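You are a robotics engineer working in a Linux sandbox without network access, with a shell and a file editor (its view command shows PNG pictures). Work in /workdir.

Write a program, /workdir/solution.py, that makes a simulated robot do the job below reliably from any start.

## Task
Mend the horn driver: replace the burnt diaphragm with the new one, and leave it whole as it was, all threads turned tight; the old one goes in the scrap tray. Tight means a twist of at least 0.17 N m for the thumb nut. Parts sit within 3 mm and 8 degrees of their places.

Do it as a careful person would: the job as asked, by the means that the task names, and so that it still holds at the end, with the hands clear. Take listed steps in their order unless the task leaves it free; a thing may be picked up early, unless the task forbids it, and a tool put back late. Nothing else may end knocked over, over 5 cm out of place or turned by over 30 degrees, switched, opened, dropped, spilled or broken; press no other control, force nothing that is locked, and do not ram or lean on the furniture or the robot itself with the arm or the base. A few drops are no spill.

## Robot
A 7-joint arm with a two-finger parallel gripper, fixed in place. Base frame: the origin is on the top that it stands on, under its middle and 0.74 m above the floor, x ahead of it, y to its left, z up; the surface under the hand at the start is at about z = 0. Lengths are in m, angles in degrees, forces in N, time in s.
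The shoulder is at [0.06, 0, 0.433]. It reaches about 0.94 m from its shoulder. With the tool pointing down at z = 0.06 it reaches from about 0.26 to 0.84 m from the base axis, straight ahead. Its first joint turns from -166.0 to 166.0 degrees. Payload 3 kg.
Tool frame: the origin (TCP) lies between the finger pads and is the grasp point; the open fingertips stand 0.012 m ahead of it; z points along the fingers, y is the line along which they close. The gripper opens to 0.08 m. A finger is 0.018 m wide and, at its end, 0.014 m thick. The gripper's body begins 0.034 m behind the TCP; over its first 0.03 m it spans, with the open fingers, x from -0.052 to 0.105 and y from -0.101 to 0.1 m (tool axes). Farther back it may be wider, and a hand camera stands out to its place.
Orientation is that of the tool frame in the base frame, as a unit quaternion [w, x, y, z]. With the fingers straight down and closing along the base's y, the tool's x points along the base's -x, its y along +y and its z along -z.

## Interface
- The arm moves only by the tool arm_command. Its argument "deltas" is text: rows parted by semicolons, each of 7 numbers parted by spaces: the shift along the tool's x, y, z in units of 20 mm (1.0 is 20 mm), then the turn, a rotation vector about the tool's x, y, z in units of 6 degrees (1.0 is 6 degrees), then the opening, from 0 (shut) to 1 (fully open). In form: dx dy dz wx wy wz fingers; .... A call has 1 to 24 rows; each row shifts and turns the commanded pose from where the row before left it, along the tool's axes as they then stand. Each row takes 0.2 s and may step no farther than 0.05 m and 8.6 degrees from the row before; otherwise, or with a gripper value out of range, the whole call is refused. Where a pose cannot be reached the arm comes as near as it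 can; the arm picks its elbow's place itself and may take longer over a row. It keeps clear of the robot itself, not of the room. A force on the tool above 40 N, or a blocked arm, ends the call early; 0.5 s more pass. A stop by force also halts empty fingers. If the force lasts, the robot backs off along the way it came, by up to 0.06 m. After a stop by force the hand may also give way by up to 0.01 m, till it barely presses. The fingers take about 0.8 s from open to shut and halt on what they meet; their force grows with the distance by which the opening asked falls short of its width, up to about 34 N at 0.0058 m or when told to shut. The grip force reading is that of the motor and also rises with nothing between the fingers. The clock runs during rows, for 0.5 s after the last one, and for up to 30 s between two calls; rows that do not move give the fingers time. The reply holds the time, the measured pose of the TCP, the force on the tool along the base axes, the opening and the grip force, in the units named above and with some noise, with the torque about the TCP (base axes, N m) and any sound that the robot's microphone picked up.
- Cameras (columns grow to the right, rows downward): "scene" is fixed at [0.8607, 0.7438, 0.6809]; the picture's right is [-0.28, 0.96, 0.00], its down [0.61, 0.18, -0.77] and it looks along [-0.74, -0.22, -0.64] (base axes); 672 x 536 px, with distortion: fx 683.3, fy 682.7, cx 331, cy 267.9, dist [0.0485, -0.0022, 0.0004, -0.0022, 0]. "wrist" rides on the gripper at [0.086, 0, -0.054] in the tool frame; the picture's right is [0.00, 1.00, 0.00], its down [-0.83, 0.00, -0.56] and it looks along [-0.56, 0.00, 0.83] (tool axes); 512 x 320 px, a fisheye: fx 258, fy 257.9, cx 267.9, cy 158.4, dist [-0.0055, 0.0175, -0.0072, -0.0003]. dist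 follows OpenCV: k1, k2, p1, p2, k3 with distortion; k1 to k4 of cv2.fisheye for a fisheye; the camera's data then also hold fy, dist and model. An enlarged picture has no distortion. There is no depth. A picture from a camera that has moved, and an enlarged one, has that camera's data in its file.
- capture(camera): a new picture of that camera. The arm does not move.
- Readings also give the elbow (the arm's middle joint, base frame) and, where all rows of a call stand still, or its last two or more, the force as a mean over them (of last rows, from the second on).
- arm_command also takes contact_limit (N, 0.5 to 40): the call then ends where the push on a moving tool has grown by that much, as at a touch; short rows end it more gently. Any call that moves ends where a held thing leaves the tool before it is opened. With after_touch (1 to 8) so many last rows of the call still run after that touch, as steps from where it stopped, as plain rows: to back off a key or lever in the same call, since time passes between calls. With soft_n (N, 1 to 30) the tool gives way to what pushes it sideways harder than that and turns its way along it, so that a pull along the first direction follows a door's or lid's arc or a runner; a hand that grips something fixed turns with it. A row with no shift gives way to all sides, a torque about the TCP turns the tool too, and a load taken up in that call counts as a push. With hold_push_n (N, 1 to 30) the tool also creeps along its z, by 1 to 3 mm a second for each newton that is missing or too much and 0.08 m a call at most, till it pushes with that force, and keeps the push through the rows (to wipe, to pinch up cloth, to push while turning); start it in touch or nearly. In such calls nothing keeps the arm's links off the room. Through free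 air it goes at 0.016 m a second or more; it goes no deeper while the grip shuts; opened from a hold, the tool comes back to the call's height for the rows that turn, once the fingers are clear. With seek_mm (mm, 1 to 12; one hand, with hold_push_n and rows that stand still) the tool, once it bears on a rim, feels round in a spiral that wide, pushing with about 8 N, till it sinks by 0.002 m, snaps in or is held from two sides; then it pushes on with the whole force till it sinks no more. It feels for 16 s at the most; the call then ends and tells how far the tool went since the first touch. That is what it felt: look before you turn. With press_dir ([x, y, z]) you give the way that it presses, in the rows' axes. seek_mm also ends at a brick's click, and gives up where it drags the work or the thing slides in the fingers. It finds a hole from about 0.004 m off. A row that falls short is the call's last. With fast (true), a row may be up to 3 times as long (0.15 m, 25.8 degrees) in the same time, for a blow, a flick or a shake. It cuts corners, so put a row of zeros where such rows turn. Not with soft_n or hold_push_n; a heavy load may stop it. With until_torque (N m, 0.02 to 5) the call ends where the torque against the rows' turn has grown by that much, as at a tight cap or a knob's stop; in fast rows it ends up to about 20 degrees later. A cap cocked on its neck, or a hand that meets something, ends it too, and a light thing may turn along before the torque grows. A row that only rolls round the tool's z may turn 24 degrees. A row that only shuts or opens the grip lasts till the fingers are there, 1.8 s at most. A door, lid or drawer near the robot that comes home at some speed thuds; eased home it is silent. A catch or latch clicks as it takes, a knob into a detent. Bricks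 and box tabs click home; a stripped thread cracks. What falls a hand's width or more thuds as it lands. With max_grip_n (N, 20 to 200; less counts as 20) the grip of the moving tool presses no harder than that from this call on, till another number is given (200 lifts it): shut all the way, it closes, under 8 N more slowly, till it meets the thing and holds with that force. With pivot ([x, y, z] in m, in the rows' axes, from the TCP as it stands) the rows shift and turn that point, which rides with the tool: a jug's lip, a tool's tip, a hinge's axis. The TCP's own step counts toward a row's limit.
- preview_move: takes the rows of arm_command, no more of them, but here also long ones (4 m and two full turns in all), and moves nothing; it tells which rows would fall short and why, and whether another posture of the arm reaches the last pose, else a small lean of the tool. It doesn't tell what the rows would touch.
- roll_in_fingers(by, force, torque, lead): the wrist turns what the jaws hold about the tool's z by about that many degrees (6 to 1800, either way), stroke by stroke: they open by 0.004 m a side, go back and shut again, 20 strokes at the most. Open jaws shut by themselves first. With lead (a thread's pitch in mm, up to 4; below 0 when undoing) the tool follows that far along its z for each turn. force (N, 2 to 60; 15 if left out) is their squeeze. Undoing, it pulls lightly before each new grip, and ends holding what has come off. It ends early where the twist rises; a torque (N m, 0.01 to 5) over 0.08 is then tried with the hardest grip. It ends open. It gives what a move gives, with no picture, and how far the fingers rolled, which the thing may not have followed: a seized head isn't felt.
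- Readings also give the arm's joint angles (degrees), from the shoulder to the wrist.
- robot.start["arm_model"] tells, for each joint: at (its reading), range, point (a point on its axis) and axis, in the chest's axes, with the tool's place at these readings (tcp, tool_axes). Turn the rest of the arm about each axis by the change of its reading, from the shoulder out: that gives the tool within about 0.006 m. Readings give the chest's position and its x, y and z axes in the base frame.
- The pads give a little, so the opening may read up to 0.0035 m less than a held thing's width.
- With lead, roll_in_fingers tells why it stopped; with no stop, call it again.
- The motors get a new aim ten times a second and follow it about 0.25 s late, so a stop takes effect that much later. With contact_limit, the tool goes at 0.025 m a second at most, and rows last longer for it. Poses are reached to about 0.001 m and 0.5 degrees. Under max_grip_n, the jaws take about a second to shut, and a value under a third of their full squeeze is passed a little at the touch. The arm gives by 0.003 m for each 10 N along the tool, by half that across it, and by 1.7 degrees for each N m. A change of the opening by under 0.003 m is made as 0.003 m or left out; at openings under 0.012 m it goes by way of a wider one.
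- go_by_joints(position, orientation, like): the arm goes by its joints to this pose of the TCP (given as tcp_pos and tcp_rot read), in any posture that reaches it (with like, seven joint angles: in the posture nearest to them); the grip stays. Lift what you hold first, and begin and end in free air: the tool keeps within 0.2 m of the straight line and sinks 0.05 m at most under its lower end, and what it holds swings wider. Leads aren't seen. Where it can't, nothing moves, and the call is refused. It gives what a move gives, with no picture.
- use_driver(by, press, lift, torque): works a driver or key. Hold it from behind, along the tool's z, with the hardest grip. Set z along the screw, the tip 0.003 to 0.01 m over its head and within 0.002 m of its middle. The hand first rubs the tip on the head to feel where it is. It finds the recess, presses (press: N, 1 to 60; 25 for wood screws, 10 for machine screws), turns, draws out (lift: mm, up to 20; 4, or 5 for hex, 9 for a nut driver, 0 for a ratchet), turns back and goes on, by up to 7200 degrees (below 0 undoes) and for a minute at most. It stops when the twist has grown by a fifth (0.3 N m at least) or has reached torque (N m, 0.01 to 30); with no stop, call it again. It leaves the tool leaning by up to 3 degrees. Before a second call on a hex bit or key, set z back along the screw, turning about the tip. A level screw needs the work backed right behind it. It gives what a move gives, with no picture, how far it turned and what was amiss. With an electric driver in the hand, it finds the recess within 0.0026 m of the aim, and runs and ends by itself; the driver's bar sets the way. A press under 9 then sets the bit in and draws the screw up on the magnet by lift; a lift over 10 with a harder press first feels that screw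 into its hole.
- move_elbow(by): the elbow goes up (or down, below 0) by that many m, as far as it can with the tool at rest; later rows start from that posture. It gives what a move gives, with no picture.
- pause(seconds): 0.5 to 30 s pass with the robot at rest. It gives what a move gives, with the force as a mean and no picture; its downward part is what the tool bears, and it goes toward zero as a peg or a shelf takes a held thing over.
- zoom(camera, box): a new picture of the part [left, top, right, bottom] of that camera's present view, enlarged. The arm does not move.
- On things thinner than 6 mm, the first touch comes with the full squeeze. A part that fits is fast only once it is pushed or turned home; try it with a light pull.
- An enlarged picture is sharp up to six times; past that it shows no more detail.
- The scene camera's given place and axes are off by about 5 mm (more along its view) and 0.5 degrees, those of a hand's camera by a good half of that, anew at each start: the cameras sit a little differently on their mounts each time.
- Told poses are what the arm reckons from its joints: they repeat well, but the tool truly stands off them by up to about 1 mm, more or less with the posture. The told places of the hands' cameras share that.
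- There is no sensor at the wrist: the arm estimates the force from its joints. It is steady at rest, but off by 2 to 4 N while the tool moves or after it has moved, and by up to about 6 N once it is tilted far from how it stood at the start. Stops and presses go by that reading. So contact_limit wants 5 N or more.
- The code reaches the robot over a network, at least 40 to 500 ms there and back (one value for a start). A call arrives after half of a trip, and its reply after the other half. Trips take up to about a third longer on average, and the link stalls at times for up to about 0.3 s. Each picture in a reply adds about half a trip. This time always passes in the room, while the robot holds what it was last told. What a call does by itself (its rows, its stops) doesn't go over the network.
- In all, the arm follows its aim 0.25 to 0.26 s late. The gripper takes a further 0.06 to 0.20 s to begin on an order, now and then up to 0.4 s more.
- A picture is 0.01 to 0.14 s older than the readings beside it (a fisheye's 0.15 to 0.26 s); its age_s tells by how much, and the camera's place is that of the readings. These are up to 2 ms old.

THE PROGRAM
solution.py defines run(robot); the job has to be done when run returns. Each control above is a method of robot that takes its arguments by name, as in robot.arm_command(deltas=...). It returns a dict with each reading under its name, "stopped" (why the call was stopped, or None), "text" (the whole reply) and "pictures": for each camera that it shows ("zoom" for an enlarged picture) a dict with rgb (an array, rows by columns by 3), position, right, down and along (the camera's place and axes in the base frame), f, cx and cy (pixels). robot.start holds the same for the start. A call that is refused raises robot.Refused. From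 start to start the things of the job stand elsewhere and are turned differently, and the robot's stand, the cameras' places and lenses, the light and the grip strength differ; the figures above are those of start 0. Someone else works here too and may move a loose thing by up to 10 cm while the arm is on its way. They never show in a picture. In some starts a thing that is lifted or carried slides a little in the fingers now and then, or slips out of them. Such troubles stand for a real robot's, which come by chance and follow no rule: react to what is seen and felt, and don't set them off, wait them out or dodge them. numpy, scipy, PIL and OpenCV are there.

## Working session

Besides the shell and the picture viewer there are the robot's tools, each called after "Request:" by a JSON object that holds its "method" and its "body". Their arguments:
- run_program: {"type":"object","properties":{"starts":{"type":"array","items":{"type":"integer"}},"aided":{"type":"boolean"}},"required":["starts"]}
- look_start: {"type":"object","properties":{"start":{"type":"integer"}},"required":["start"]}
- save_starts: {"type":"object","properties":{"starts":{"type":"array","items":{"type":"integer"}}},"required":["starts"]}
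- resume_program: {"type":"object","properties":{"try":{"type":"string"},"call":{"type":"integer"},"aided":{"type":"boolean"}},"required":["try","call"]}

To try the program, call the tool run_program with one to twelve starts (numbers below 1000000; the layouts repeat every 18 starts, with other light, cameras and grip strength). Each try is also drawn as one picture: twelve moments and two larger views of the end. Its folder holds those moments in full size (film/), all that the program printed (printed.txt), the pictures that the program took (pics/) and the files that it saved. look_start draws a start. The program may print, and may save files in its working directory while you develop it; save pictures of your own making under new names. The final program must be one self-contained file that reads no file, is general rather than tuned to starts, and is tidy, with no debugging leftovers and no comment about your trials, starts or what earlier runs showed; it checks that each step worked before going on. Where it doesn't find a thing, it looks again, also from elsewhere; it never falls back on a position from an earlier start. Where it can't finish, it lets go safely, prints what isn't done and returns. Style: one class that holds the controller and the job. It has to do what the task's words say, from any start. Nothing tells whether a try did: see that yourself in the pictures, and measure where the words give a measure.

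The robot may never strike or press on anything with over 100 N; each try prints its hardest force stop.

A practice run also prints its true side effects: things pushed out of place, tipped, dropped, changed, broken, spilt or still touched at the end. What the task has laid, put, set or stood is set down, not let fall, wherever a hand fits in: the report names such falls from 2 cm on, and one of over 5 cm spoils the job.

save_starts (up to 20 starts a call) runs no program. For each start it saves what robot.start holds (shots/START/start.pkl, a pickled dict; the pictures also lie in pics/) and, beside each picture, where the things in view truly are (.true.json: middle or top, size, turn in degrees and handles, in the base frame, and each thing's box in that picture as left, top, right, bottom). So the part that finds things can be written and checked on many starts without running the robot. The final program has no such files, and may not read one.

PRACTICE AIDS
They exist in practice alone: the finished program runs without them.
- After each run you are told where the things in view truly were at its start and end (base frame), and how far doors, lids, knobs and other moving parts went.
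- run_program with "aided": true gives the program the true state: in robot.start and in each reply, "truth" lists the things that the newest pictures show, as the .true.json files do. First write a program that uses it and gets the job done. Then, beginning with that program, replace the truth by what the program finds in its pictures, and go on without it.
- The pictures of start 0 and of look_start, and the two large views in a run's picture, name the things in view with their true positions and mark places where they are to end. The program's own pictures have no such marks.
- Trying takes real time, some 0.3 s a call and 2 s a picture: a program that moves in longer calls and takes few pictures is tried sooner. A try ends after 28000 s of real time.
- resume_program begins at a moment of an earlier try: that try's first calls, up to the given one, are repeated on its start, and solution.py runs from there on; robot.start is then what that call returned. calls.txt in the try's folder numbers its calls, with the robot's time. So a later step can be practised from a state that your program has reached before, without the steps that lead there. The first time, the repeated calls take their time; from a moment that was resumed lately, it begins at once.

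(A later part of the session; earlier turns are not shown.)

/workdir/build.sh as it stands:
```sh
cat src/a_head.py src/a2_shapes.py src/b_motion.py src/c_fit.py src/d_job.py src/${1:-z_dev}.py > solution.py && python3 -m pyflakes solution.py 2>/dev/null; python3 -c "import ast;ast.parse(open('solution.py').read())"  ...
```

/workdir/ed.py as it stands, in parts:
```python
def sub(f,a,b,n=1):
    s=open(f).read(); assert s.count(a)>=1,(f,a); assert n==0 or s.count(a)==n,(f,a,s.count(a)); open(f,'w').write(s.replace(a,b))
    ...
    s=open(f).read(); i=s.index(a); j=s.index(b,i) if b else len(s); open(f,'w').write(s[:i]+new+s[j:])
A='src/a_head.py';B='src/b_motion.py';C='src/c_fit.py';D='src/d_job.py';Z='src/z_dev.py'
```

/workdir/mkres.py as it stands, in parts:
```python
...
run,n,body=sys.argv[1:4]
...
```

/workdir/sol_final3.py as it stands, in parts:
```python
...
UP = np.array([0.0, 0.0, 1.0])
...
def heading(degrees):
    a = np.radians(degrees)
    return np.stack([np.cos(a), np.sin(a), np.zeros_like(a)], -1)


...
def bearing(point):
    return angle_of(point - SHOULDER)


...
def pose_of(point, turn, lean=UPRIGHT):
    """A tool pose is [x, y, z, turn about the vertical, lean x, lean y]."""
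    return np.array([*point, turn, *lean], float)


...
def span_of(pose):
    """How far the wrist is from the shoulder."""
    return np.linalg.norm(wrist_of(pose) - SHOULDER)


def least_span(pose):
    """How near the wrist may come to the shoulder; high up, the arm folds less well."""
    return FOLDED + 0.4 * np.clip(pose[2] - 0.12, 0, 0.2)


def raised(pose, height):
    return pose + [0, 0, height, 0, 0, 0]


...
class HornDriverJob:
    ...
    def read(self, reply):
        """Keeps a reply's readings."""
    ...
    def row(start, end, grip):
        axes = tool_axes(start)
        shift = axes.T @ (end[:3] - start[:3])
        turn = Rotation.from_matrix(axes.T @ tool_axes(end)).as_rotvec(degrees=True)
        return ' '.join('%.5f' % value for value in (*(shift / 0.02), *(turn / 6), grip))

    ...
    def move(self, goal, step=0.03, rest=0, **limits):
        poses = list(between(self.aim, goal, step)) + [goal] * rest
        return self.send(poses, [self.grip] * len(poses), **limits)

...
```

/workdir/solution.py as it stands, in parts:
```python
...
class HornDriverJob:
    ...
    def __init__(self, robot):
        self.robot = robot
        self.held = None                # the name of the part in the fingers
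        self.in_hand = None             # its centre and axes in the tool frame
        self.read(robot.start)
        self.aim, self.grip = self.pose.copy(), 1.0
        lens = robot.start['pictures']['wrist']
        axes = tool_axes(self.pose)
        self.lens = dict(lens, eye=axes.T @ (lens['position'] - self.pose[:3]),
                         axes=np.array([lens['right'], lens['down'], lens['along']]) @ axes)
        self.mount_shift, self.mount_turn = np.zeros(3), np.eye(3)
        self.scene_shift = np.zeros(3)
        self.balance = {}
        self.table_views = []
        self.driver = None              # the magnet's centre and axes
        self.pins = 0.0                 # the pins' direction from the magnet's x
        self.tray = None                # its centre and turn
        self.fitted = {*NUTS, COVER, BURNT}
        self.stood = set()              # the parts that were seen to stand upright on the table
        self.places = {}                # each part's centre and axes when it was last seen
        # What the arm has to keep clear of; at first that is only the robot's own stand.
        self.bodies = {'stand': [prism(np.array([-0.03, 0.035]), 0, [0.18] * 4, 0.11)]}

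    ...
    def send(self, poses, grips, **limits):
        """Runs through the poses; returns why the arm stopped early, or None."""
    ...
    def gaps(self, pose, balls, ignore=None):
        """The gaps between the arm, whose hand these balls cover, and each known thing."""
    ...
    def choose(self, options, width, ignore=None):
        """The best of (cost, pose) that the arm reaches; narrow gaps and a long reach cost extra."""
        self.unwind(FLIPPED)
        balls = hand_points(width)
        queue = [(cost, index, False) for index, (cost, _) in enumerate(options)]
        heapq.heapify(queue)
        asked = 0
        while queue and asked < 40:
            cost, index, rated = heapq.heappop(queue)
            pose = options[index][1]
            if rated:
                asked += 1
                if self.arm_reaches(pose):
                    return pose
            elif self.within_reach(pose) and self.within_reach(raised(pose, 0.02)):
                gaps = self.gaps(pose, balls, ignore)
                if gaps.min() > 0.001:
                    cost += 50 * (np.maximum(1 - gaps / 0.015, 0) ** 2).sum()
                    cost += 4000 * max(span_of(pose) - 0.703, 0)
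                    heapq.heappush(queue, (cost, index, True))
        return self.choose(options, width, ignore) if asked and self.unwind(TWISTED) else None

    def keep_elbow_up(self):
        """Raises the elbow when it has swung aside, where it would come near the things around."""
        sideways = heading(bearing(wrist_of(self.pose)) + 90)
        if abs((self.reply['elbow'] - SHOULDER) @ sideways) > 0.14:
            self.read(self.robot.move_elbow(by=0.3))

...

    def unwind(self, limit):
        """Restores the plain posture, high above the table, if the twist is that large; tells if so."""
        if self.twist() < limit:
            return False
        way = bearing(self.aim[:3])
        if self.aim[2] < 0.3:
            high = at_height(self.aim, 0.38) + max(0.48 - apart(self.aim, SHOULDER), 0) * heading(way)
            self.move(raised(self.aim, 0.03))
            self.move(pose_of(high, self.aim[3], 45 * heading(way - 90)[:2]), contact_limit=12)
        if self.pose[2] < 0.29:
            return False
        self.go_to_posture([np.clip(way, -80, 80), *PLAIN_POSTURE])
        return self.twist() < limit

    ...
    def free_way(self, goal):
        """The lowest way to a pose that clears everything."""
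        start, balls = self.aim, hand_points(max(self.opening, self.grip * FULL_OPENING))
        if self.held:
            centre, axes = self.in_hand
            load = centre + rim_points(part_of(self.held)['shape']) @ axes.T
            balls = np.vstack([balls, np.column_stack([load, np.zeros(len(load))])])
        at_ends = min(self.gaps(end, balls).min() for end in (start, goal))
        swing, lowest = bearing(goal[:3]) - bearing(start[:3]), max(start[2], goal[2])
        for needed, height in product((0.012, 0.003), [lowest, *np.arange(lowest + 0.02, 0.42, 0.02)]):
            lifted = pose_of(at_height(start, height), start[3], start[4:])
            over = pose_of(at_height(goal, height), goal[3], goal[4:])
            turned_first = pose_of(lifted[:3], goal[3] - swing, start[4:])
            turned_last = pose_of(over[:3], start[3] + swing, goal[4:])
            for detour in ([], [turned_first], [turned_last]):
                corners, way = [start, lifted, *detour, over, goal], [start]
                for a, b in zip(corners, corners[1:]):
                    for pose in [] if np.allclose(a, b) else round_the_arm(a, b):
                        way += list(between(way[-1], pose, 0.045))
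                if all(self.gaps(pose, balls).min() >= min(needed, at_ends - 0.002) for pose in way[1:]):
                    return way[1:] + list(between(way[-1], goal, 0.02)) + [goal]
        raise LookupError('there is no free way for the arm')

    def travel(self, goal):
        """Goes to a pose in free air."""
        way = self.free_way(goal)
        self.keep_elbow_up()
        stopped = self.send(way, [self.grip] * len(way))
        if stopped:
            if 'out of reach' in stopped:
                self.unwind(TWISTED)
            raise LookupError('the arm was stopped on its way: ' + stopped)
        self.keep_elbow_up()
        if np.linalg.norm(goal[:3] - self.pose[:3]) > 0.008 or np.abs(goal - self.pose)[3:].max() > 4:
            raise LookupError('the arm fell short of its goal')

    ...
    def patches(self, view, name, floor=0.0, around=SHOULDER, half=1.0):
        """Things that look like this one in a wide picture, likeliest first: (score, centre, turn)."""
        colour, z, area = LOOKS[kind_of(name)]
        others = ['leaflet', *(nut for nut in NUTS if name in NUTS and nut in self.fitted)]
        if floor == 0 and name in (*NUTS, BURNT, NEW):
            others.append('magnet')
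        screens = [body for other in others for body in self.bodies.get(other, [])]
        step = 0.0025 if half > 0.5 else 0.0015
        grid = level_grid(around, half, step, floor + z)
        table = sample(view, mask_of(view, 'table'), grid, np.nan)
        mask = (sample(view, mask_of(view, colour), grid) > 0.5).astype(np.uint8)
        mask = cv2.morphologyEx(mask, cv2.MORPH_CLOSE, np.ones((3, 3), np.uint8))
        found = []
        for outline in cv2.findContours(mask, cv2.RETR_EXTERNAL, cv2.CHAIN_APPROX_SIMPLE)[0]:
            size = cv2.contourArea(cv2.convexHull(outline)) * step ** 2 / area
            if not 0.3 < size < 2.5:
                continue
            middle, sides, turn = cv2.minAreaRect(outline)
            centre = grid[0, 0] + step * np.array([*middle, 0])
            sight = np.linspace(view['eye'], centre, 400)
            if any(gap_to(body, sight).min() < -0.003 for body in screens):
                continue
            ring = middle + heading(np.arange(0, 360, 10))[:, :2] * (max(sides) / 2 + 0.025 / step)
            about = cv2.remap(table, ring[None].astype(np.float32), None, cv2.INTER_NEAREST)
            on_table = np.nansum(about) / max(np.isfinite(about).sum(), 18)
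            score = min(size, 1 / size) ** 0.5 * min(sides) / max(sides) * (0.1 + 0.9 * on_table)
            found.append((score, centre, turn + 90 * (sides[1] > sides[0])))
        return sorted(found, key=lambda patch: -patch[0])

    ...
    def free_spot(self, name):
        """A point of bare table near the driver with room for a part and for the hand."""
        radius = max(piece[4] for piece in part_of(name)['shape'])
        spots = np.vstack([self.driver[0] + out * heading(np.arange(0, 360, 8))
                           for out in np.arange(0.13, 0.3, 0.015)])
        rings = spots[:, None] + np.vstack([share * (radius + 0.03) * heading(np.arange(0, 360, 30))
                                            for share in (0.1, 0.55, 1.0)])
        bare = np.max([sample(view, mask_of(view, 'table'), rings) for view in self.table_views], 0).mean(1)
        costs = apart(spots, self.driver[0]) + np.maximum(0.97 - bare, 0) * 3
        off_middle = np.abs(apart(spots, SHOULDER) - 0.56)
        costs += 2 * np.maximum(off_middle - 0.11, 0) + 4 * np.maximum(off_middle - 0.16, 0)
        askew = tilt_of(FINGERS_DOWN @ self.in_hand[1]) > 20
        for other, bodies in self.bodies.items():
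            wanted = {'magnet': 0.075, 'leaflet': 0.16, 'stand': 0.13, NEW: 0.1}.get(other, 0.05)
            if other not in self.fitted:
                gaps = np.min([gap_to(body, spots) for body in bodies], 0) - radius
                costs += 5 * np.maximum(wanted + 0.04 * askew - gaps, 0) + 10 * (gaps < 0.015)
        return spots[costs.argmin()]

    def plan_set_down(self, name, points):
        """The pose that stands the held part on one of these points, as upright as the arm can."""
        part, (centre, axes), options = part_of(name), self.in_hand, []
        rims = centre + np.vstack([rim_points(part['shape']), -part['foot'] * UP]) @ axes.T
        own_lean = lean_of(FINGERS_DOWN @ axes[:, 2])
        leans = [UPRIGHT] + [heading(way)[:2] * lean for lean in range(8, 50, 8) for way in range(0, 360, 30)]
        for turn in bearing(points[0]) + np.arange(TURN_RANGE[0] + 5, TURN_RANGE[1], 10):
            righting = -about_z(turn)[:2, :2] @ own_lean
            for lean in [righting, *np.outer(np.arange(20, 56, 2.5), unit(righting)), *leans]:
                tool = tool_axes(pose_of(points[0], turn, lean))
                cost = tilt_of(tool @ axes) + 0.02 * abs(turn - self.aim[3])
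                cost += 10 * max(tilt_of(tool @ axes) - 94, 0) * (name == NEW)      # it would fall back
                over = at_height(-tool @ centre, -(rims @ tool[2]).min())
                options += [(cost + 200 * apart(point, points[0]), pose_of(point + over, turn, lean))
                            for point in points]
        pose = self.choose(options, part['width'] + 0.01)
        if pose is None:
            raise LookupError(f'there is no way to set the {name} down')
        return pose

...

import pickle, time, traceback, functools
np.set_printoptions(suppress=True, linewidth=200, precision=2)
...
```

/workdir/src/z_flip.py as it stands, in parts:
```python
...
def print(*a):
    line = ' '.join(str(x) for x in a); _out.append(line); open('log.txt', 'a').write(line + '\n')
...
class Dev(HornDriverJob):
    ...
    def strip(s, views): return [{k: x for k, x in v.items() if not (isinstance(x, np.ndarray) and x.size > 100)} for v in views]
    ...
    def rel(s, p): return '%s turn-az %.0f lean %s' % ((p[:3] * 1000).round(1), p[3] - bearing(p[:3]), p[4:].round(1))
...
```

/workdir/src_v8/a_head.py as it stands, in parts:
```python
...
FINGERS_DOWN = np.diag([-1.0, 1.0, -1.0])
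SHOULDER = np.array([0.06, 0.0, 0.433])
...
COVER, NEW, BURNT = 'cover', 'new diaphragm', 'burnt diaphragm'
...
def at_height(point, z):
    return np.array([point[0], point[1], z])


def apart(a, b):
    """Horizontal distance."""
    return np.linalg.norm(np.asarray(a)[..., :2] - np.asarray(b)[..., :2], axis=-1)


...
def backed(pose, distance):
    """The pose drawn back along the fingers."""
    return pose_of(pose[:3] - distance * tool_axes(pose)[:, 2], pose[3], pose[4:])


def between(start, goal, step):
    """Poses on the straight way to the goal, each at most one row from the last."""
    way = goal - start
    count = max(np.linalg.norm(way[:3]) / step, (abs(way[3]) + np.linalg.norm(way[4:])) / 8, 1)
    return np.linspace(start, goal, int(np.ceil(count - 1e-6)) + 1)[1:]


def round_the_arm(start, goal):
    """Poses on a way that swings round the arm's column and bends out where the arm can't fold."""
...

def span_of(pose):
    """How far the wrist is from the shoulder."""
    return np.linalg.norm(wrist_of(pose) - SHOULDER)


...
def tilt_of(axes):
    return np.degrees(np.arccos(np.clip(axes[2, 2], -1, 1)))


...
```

View /workdir/runs/067_start1029/film.png

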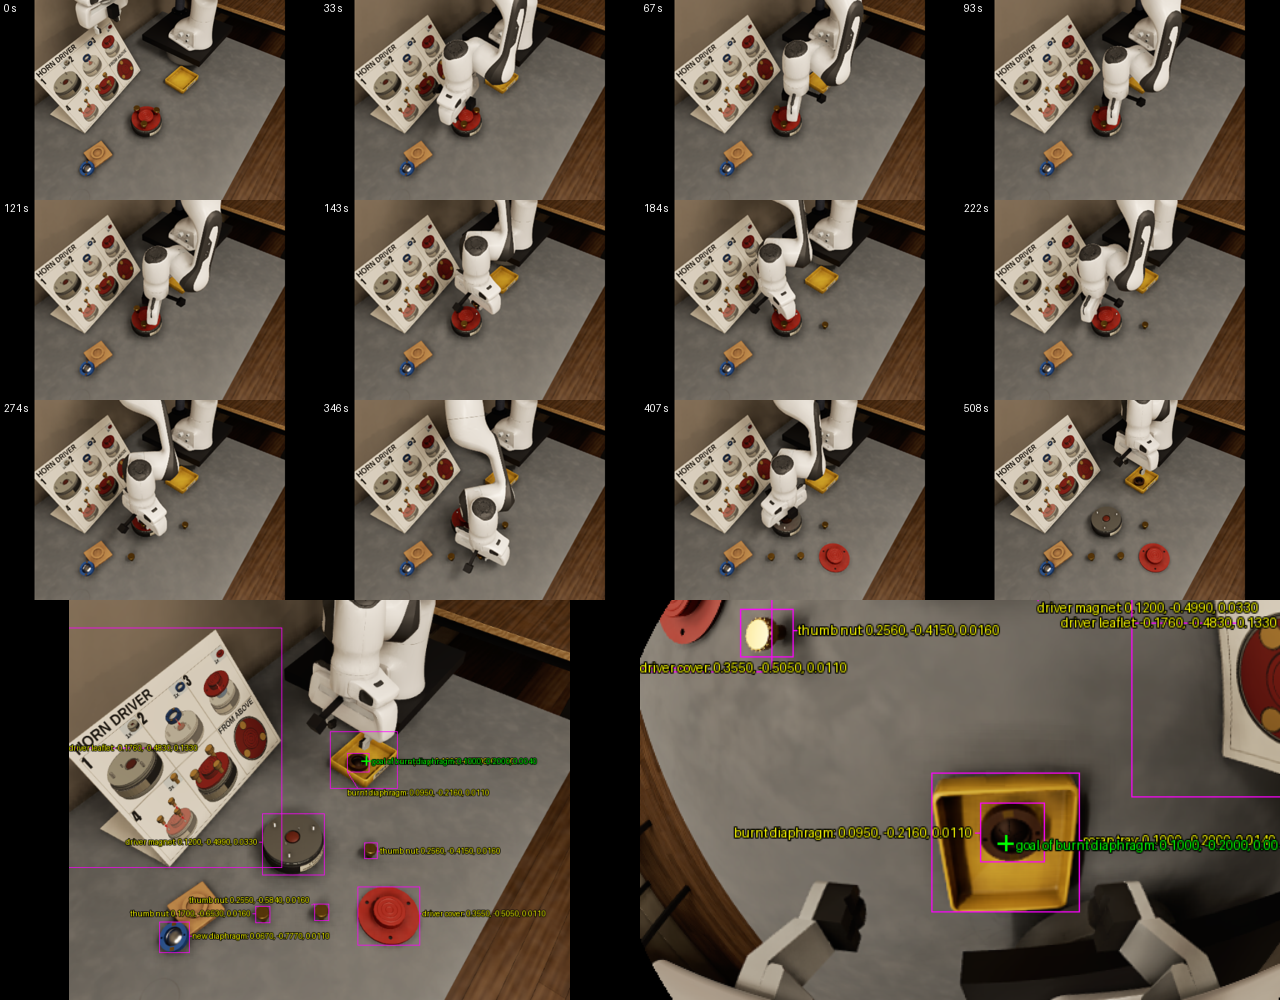

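```bash
cd /workdir && cat > /tmp/body.txt <<'E'
def pv(tag, *poses):
    way=[job.aim,*poses]; r=P.r.preview_move(deltas=';'.join(job.row(a,b,job.grip) for a,b in zip(way,way[1:]))); print(tag, str(r.get('would fall short'))[:140])
a=job.aim.copy(); way=bearing(a[:3]); out=heading(way); print('span', span_of(a), least_span(a), job.rel(a), job.reply['joint angles'])
for d in (0.01,0.04,0.1,0.2): pv('out %.2f'%d, pose_of(a[:3]+d*out,a[3],a[4:]))
pv('down', raised(a,-0.03))
pv('out+down', pose_of(a[:3]+0.05*out-0.03*UP,a[3],a[4:]))
pv('lean in', pose_of(a[:3],a[3],a[4:]-8*heading(way-90)[:2]))
print('move out', job.move(pose_of(a[:3]+0.1*out,a[3],a[4:]),0.02), job.reply['joint angles'], span_of(job.pose))
E
python3 mkres.py 067_start1029 186 "$(python3 -c "print(';;'.join(open('/tmp/body.txt').read().strip().split('\n')))")" && sh build.sh z_res
```

```text
1660 solution.py
```

Request:
{"method": "resume_program", "body": {"try": "067_start1029", "call": 222, "aided": true}}

```text
start 1029: the program ran to its end; ended at 468 s after 10 calls; force stops 0; side effects: none; picture: runs/068_start1029/film.png
truly, at the start (base frame, m): new diaphragm middle [0.067, -0.777, 0.011], turned 39.0 degrees; driver cover middle [0.12, -0.5, 0.063], turned 90.0 degrees; thumb nut middle [0.074, -0.5, 0.073], turned 90.0 degrees; thumb nut middle [0.143, -0.54, 0.073], turned 90.0 degrees; thumb nut middle [0.143, -0.46, 0.073], turned 90.0 degrees; scrap top [0.1, -0.2, 0.004], turned 86.0 degrees; driver leaflet middle [-0.176, -0.483, 0.133], turned 97.0 degrees; driver magnet middle [0.12, -0.5, 0.033], turned 90.0 degrees
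truly, at the end (base frame, m): new diaphragm middle [0.067, -0.777, 0.011], turned 39.0 degrees; driver cover middle [0.355, -0.505, 0.011], turned 95.0 degrees; thumb nut middle [0.17, -0.653, 0.016], turned -64.0 degrees; thumb nut middle [0.255, -0.584, 0.016], turned -52.0 degrees; thumb nut middle [0.256, -0.415, 0.016], turned -75.0 degrees; burnt diaphragm middle [0.095, -0.216, 0.011], turned -178.0 degrees; scrap top [0.1, -0.2, 0.004], turned 86.0 degrees; driver magnet middle [0.12, -0.499, 0.033], turned 91.0 degrees; scrap tray middle [0.1, -0.2, 0.014], turned 86.0 degrees; driver leaflet middle [-0.176, -0.483, 0.133], turned 97.0 degrees; cork rest middle [0.054, -0.713, 0.009], turned 78.0 degrees
span 0.19503585481261618 0.25636 [ 105.7 -291.6  173.4] turn-az 162 lean [-6.3 -1.8] [-112.9, 1.8, 17.5, 173.8, -46.7, -2.5, -129.9]
out 0.01 None
out 0.04 None
out 0.10 None
out 0.20 None
down None
out+down None
lean in row 1 (row 1: joint 4 at its end (1 is at the shoulder); short by 0.0 m and 8.0 degrees; another posture of the arm reaches the last pose)
move out None [-119.7, 12.0, 29.7, 157.8, -36.9, 6.8, -135.7] 0.29209274167916927
```

```bash
cd /workdir && python3 - <<'E'
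from ed import *
sub(B,'''        self.places = {}                # each part's centre and axes when it was last seen
''','''        self.places = {}                # each part's centre and axes when it was last seen
        self.missed = []                # the goals on whose way the arm was stopped
''')
sub(B,'''                    cost += 4000 * max(span_of(pose) - 0.703, 0)
''','''                    cost += 4000 * (max(span_of(pose), span_of(backed(pose, 0.045)), 0.703) - 0.703)
                    cost += 60 * sum(apart(pose, goal) < 0.06 and np.abs(pose - goal)[3:].max() < 12
                                     for goal in self.missed)
''')
sub(B,'''"""The best of (cost, pose) that the arm reaches; narrow gaps and a long reach cost extra."""''',
'''"""The best of (cost, pose) that the arm reaches; narrow gaps and doubtful reach cost extra."""''')
sub(B,'''    def unwind(self, limit):''','''    def unfold(self):
        """Shifts the hand outward if the arm is folded too tightly to lift or turn it."""
        lack = least_span(self.aim) - span_of(self.aim)
        if lack > 0.025:
            outward = (lack + 0.02) * heading(bearing(self.aim[:3]))
            self.move(self.aim + np.r_[outward, 0, 0, 0], contact_limit=12)

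    def unwind(self, limit):''')
sub(B,'''        way = bearing(self.aim[:3])
        if self.aim[2] < 0.3:
            high = at_height(self.aim, 0.38) + max(0.48 - apart(self.aim, SHOULDER), 0) * heading(way)
            self.move(raised(self.aim, 0.03))
            self.move(pose_of(high, self.aim[3], 45 * heading(way - 90)[:2]), contact_limit=12)
''','''        way = bearing(self.aim[:3])
        if self.aim[2] < 0.3:
            high = at_height(self.aim, 0.38) + max(0.55 - apart(self.aim, SHOULDER), 0) * heading(way)
            self.move(raised(self.aim, 0.03))
            self.unfold()
            poses = through(self.aim, pose_of(high, self.aim[3], 45 * heading(way - 90)[:2]))
            self.send(poses, [self.grip] * len(poses), contact_limit=12)
''')
sub(B,'''                corners, way = [start, lifted, *detour, over, goal], [start]
                for a, b in zip(corners, corners[1:]):
                    for pose in [] if np.allclose(a, b) else round_the_arm(a, b):
                        way += list(between(way[-1], pose, 0.045))
                if all(self.gaps(pose, balls).min() >= min(needed, at_ends - 0.002) for pose in way[1:]):
                    return way[1:] + list(between(way[-1], goal, 0.02)) + [goal]
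''','''                way = through(start, lifted, *detour, over, goal)
                if all(self.gaps(pose, balls).min() >= min(needed, at_ends - 0.002) for pose in way):
                    return way + list(between([start, *way][-1], goal, 0.02)) + [goal]
''')
sub(B,'''        way = self.free_way(goal)
        self.keep_elbow_up()
        stopped = self.send(way, [self.grip] * len(way))
        if stopped:
            if 'out of reach' in stopped:
''','''        way = self.free_way(goal)
        self.keep_elbow_up()
        stopped = self.send(way, [self.grip] * len(way))
        if stopped:
            self.missed.append(goal)
            if 'out of reach' in stopped:
                self.unfold()
''')
sub('src/a_head.py','''def span_of(pose):''','''def through(*corners):
    """Poses, each at most one row from the last, that lead round the arm from corner to corner."""
    way = [corners[0]]
    for a, b in zip(corners, corners[1:]):
        for pose in [] if np.allclose(a, b) else round_the_arm(a, b):
            way += list(between(way[-1], pose, 0.045))
    return way[1:]


def span_of(pose):''')
sub(D,'''        rings = spots[:, None] + np.vstack([share * (radius + 0.03) * heading(np.arange(0, 360, 30))
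                                            for share in (0.1, 0.55, 1.0)])
''','''        askew = tilt_of(FINGERS_DOWN @ self.in_hand[1]) > 20        # it may roll or topple
        room = (radius + 0.03 + 0.04 * askew) * heading(np.arange(0, 360, 30))
        rings = spots[:, None] + np.vstack([share * room for share in (0.1, 0.55, 1.0)])
''')
sub(D,'''        askew = tilt_of(FINGERS_DOWN @ self.in_hand[1]) > 20
        for other''','''        for other''')
sub(D,'''                cost = tilt_of(tool @ axes) + 0.02 * abs(turn - self.aim[3])
                cost += 10 * max(tilt_of(tool @ axes) - 94, 0) * (name == NEW)      # it would fall back
''','''                tilt = tilt_of(tool @ axes)
                falls_back = max(tilt - 94, 0) * (name == NEW)
                cost = tilt + 10 * falls_back + 0.02 * abs(turn - self.aim[3])
''')
E
sh build.sh z_dev && cat > src/t_unw.py <<'E'
exec(open('solution.py').read().split('import pickle, time')[0])
np.set_printoptions(suppress=True,precision=3,linewidth=200)
g=np.array([.0447,-.5931,.0208,bearing(np.array([.0447,-.5931,0]))+16,43.4,11.1]); print('1028',span_of(g),span_of(backed(g,0.045)))
for r in (0.22,0.3,0.4,0.5,0.6,0.75):
  for R in (0.48,0.55):
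    s=pose_of(at_height(SHOULDER+r*heading(-81),0.097),80); way=-81
    high=at_height(s,0.38)+max(R-r,0)*heading(way); e=pose_of(high,80,45*heading(way-90)[:2])
    st=between(s,e,0.03); p=through(s,e)
    print(r,R,'straight min span %.3f'%min(map(span_of,st)),'end',round(span_of(e),3),round(least_span(e),3),'| bent (r,z):',[(round(float(apart(q,SHOULDER)),2),round(float(q[2]),2)) for q in p[::3]], round(float(apart(p[-1],SHOULDER)),2))
E
python3 src/t_unw.py
```

```text
1663 solution.py
1028 0.7026241877814271 0.7237973977273121
0.22 0.48 straight min span 0.177 end 0.273 0.315 | bent (r,z): [(0.26, 0.11), (0.36, 0.16), (0.43, 0.23), (0.49, 0.29), (0.52, 0.36)] 0.52
0.22 0.55 straight min span 0.184 end 0.343 0.315 | bent (r,z): [(0.26, 0.11), (0.35, 0.15), (0.41, 0.21), (0.47, 0.27), (0.51, 0.32), (0.55, 0.38)] 0.55
0.3 0.48 straight min span 0.231 end 0.273 0.315 | bent (r,z): [(0.32, 0.12), (0.39, 0.19), (0.46, 0.26), (0.51, 0.33)] 0.52
0.3 0.55 straight min span 0.246 end 0.343 0.315 | bent (r,z): [(0.32, 0.12), (0.39, 0.18), (0.45, 0.25), (0.5, 0.31), (0.55, 0.38)] 0.55
0.4 0.48 straight min span 0.271 end 0.273 0.315 | bent (r,z): [(0.41, 0.13), (0.43, 0.21), (0.49, 0.3), (0.52, 0.38)] 0.52
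0.4 0.55 straight min span 0.316 end 0.343 0.315 | bent (r,z): [(0.41, 0.12), (0.45, 0.2), (0.5, 0.28), (0.54, 0.35)] 0.55
0.5 0.48 straight min span 0.293 end 0.293 0.315 | bent (r,z): [(0.5, 0.13), (0.5, 0.21), (0.5, 0.3), (0.52, 0.38)] 0.52
0.5 0.55 straight min span 0.343 end 0.343 0.315 | bent (r,z): [(0.51, 0.13), (0.52, 0.21), (0.54, 0.3), (0.55, 0.38)] 0.55
0.6 0.48 straight min span 0.393 end 0.393 0.315 | bent (r,z): [(0.6, 0.13), (0.6, 0.21), (0.6, 0.3), (0.6, 0.38)] 0.6
0.6 0.55 straight min span 0.393 end 0.393 0.315 | bent (r,z): [(0.6, 0.13), (0.6, 0.21), (0.6, 0.3), (0.6, 0.38)] 0.6
0.75 0.48 straight min span 0.542 end 0.542 0.315 | bent (r,z): [(0.75, 0.13), (0.75, 0.21), (0.75, 0.3), (0.75, 0.38)] 0.75
0.75 0.55 straight min span 0.542 end 0.542 0.315 | bent (r,z): [(0.75, 0.13), (0.75, 0.21), (0.75, 0.3), (0.75, 0.38)] 0.75
```

```bash
cd /workdir && ls && cat build.sh && cat mkres.py && wc -l src/*.py
```

```text
build.sh
colstat.py
e1.py
e2.py
e3.py
e4.py
e5.py
e6.py
ed.py
el.py
geo.py
lib0.py
lib1.py
mkflip.py
mkres.py
mont.py
pics
pr.sh
runs
shots
sol_039.py
sol_041.py
sol_final1.py
sol_final2.py
sol_final3.py
solution.py
src
src_v1
src_v2
src_v3
src_v4
src_v5
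src_v6
src_v7
src_v8
start0
tab.py
v
cat src/a_head.py src/a2_shapes.py src/b_motion.py src/c_fit.py src/d_job.py src/${1:-z_dev}.py > solution.py && python3 -m pyflakes solution.py 2>/dev/null; python3 -c "import ast;ast.parse(open('solution.py').read())" && wc -l solution.py
import sys
run,n,body=sys.argv[1:4]
s=open('src/z_dev.py').read().split('def run(robot):')[0]
s+='''
def run(robot):
    import glob, json
    from PIL import Image
    P = Proxy(robot); rep = P.capture(camera='wrist'); P.start = dict(P.pause(seconds=0.5), pictures=rep['pictures'], arm_model=pickle.load(open('/workdir/shots/0/start.pkl', 'rb'))['arm_model'])
    job = Dev(P); st = pickle.load(open('/workdir/runs/%s/state_%s.pkl', 'rb')); aim = job.pose.copy()
    job.__dict__.update(st); job.read(P.start); job.aim = aim
    idx = [(f, json.load(open(f))) for f in sorted(glob.glob('/workdir/runs/%s/pics/*.json')) if 'true' not in f]
    for v in job.table_views:
        f = min(idx, key=lambda t: np.abs(np.array(t[1]['position']) - v['position']).sum() + abs(t[1]['f'] - v['f']) + np.abs(np.array(t[1]['along']) - v['along']).sum() + abs(t[1]['age_s'] - v['age_s']))[0]
        v['rgb'] = np.array(Image.open(f[:-4] + 'png').convert('RGB')); v['image'] = v['rgb'].astype(np.float32) / 255 / st['balance']['scene' if v['tool'] is None else 'wrist'][0].astype(np.float32); v['hsv'] = cv2.cvtColor(v['image'], cv2.COLOR_RGB2HSV)
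    job.sup = 0
    try:
%s
    except Exception: print(traceback.format_exc())
    _print('\\n'.join(l[:170] for l in _out if 'elbow' not in l)[-3500:])
''' % (run,n,run,'\n'.join('        '+l for l in body.split(';;')))
open('src/z_res.py','w').write(s)
    68 src/a2_shapes.py
   336 src/a_head.py
   347 src/b_motion.py
   386 src/c_fit.py
    37 src/d_collect.py
   418 src/d_job.py
    13 src/t_a.py
    30 src/t_fits.py
    22 src/t_fk.py
    51 src/t_geom.py
    34 src/t_geom2.py
    44 src/t_geom3.py
    16 src/t_geom4.py
    42 src/t_geom5.py
    27 src/t_geom6.py
    15 src/t_held.py
    20 src/t_leaf.py
     6 src/t_leaf2.py
    11 src/t_loose.py
    10 src/t_loose2.py
     7 src/t_m.py
    10 src/t_m2.py
     9 src/t_m3.py
    63 src/t_survey.py
    17 src/t_sv.py
    14 src/t_tabs.py
    13 src/t_tabs2.py
     9 src/t_unw.py
    27 src/t_way.py
    14 src/t_x.py
   108 src/z_dev.py
   104 src/z_exp.py
     4 src/z_final.py
   119 src/z_flip.py
     7 src/z_probe.py
   126 src/z_res.py
  2584 total
```

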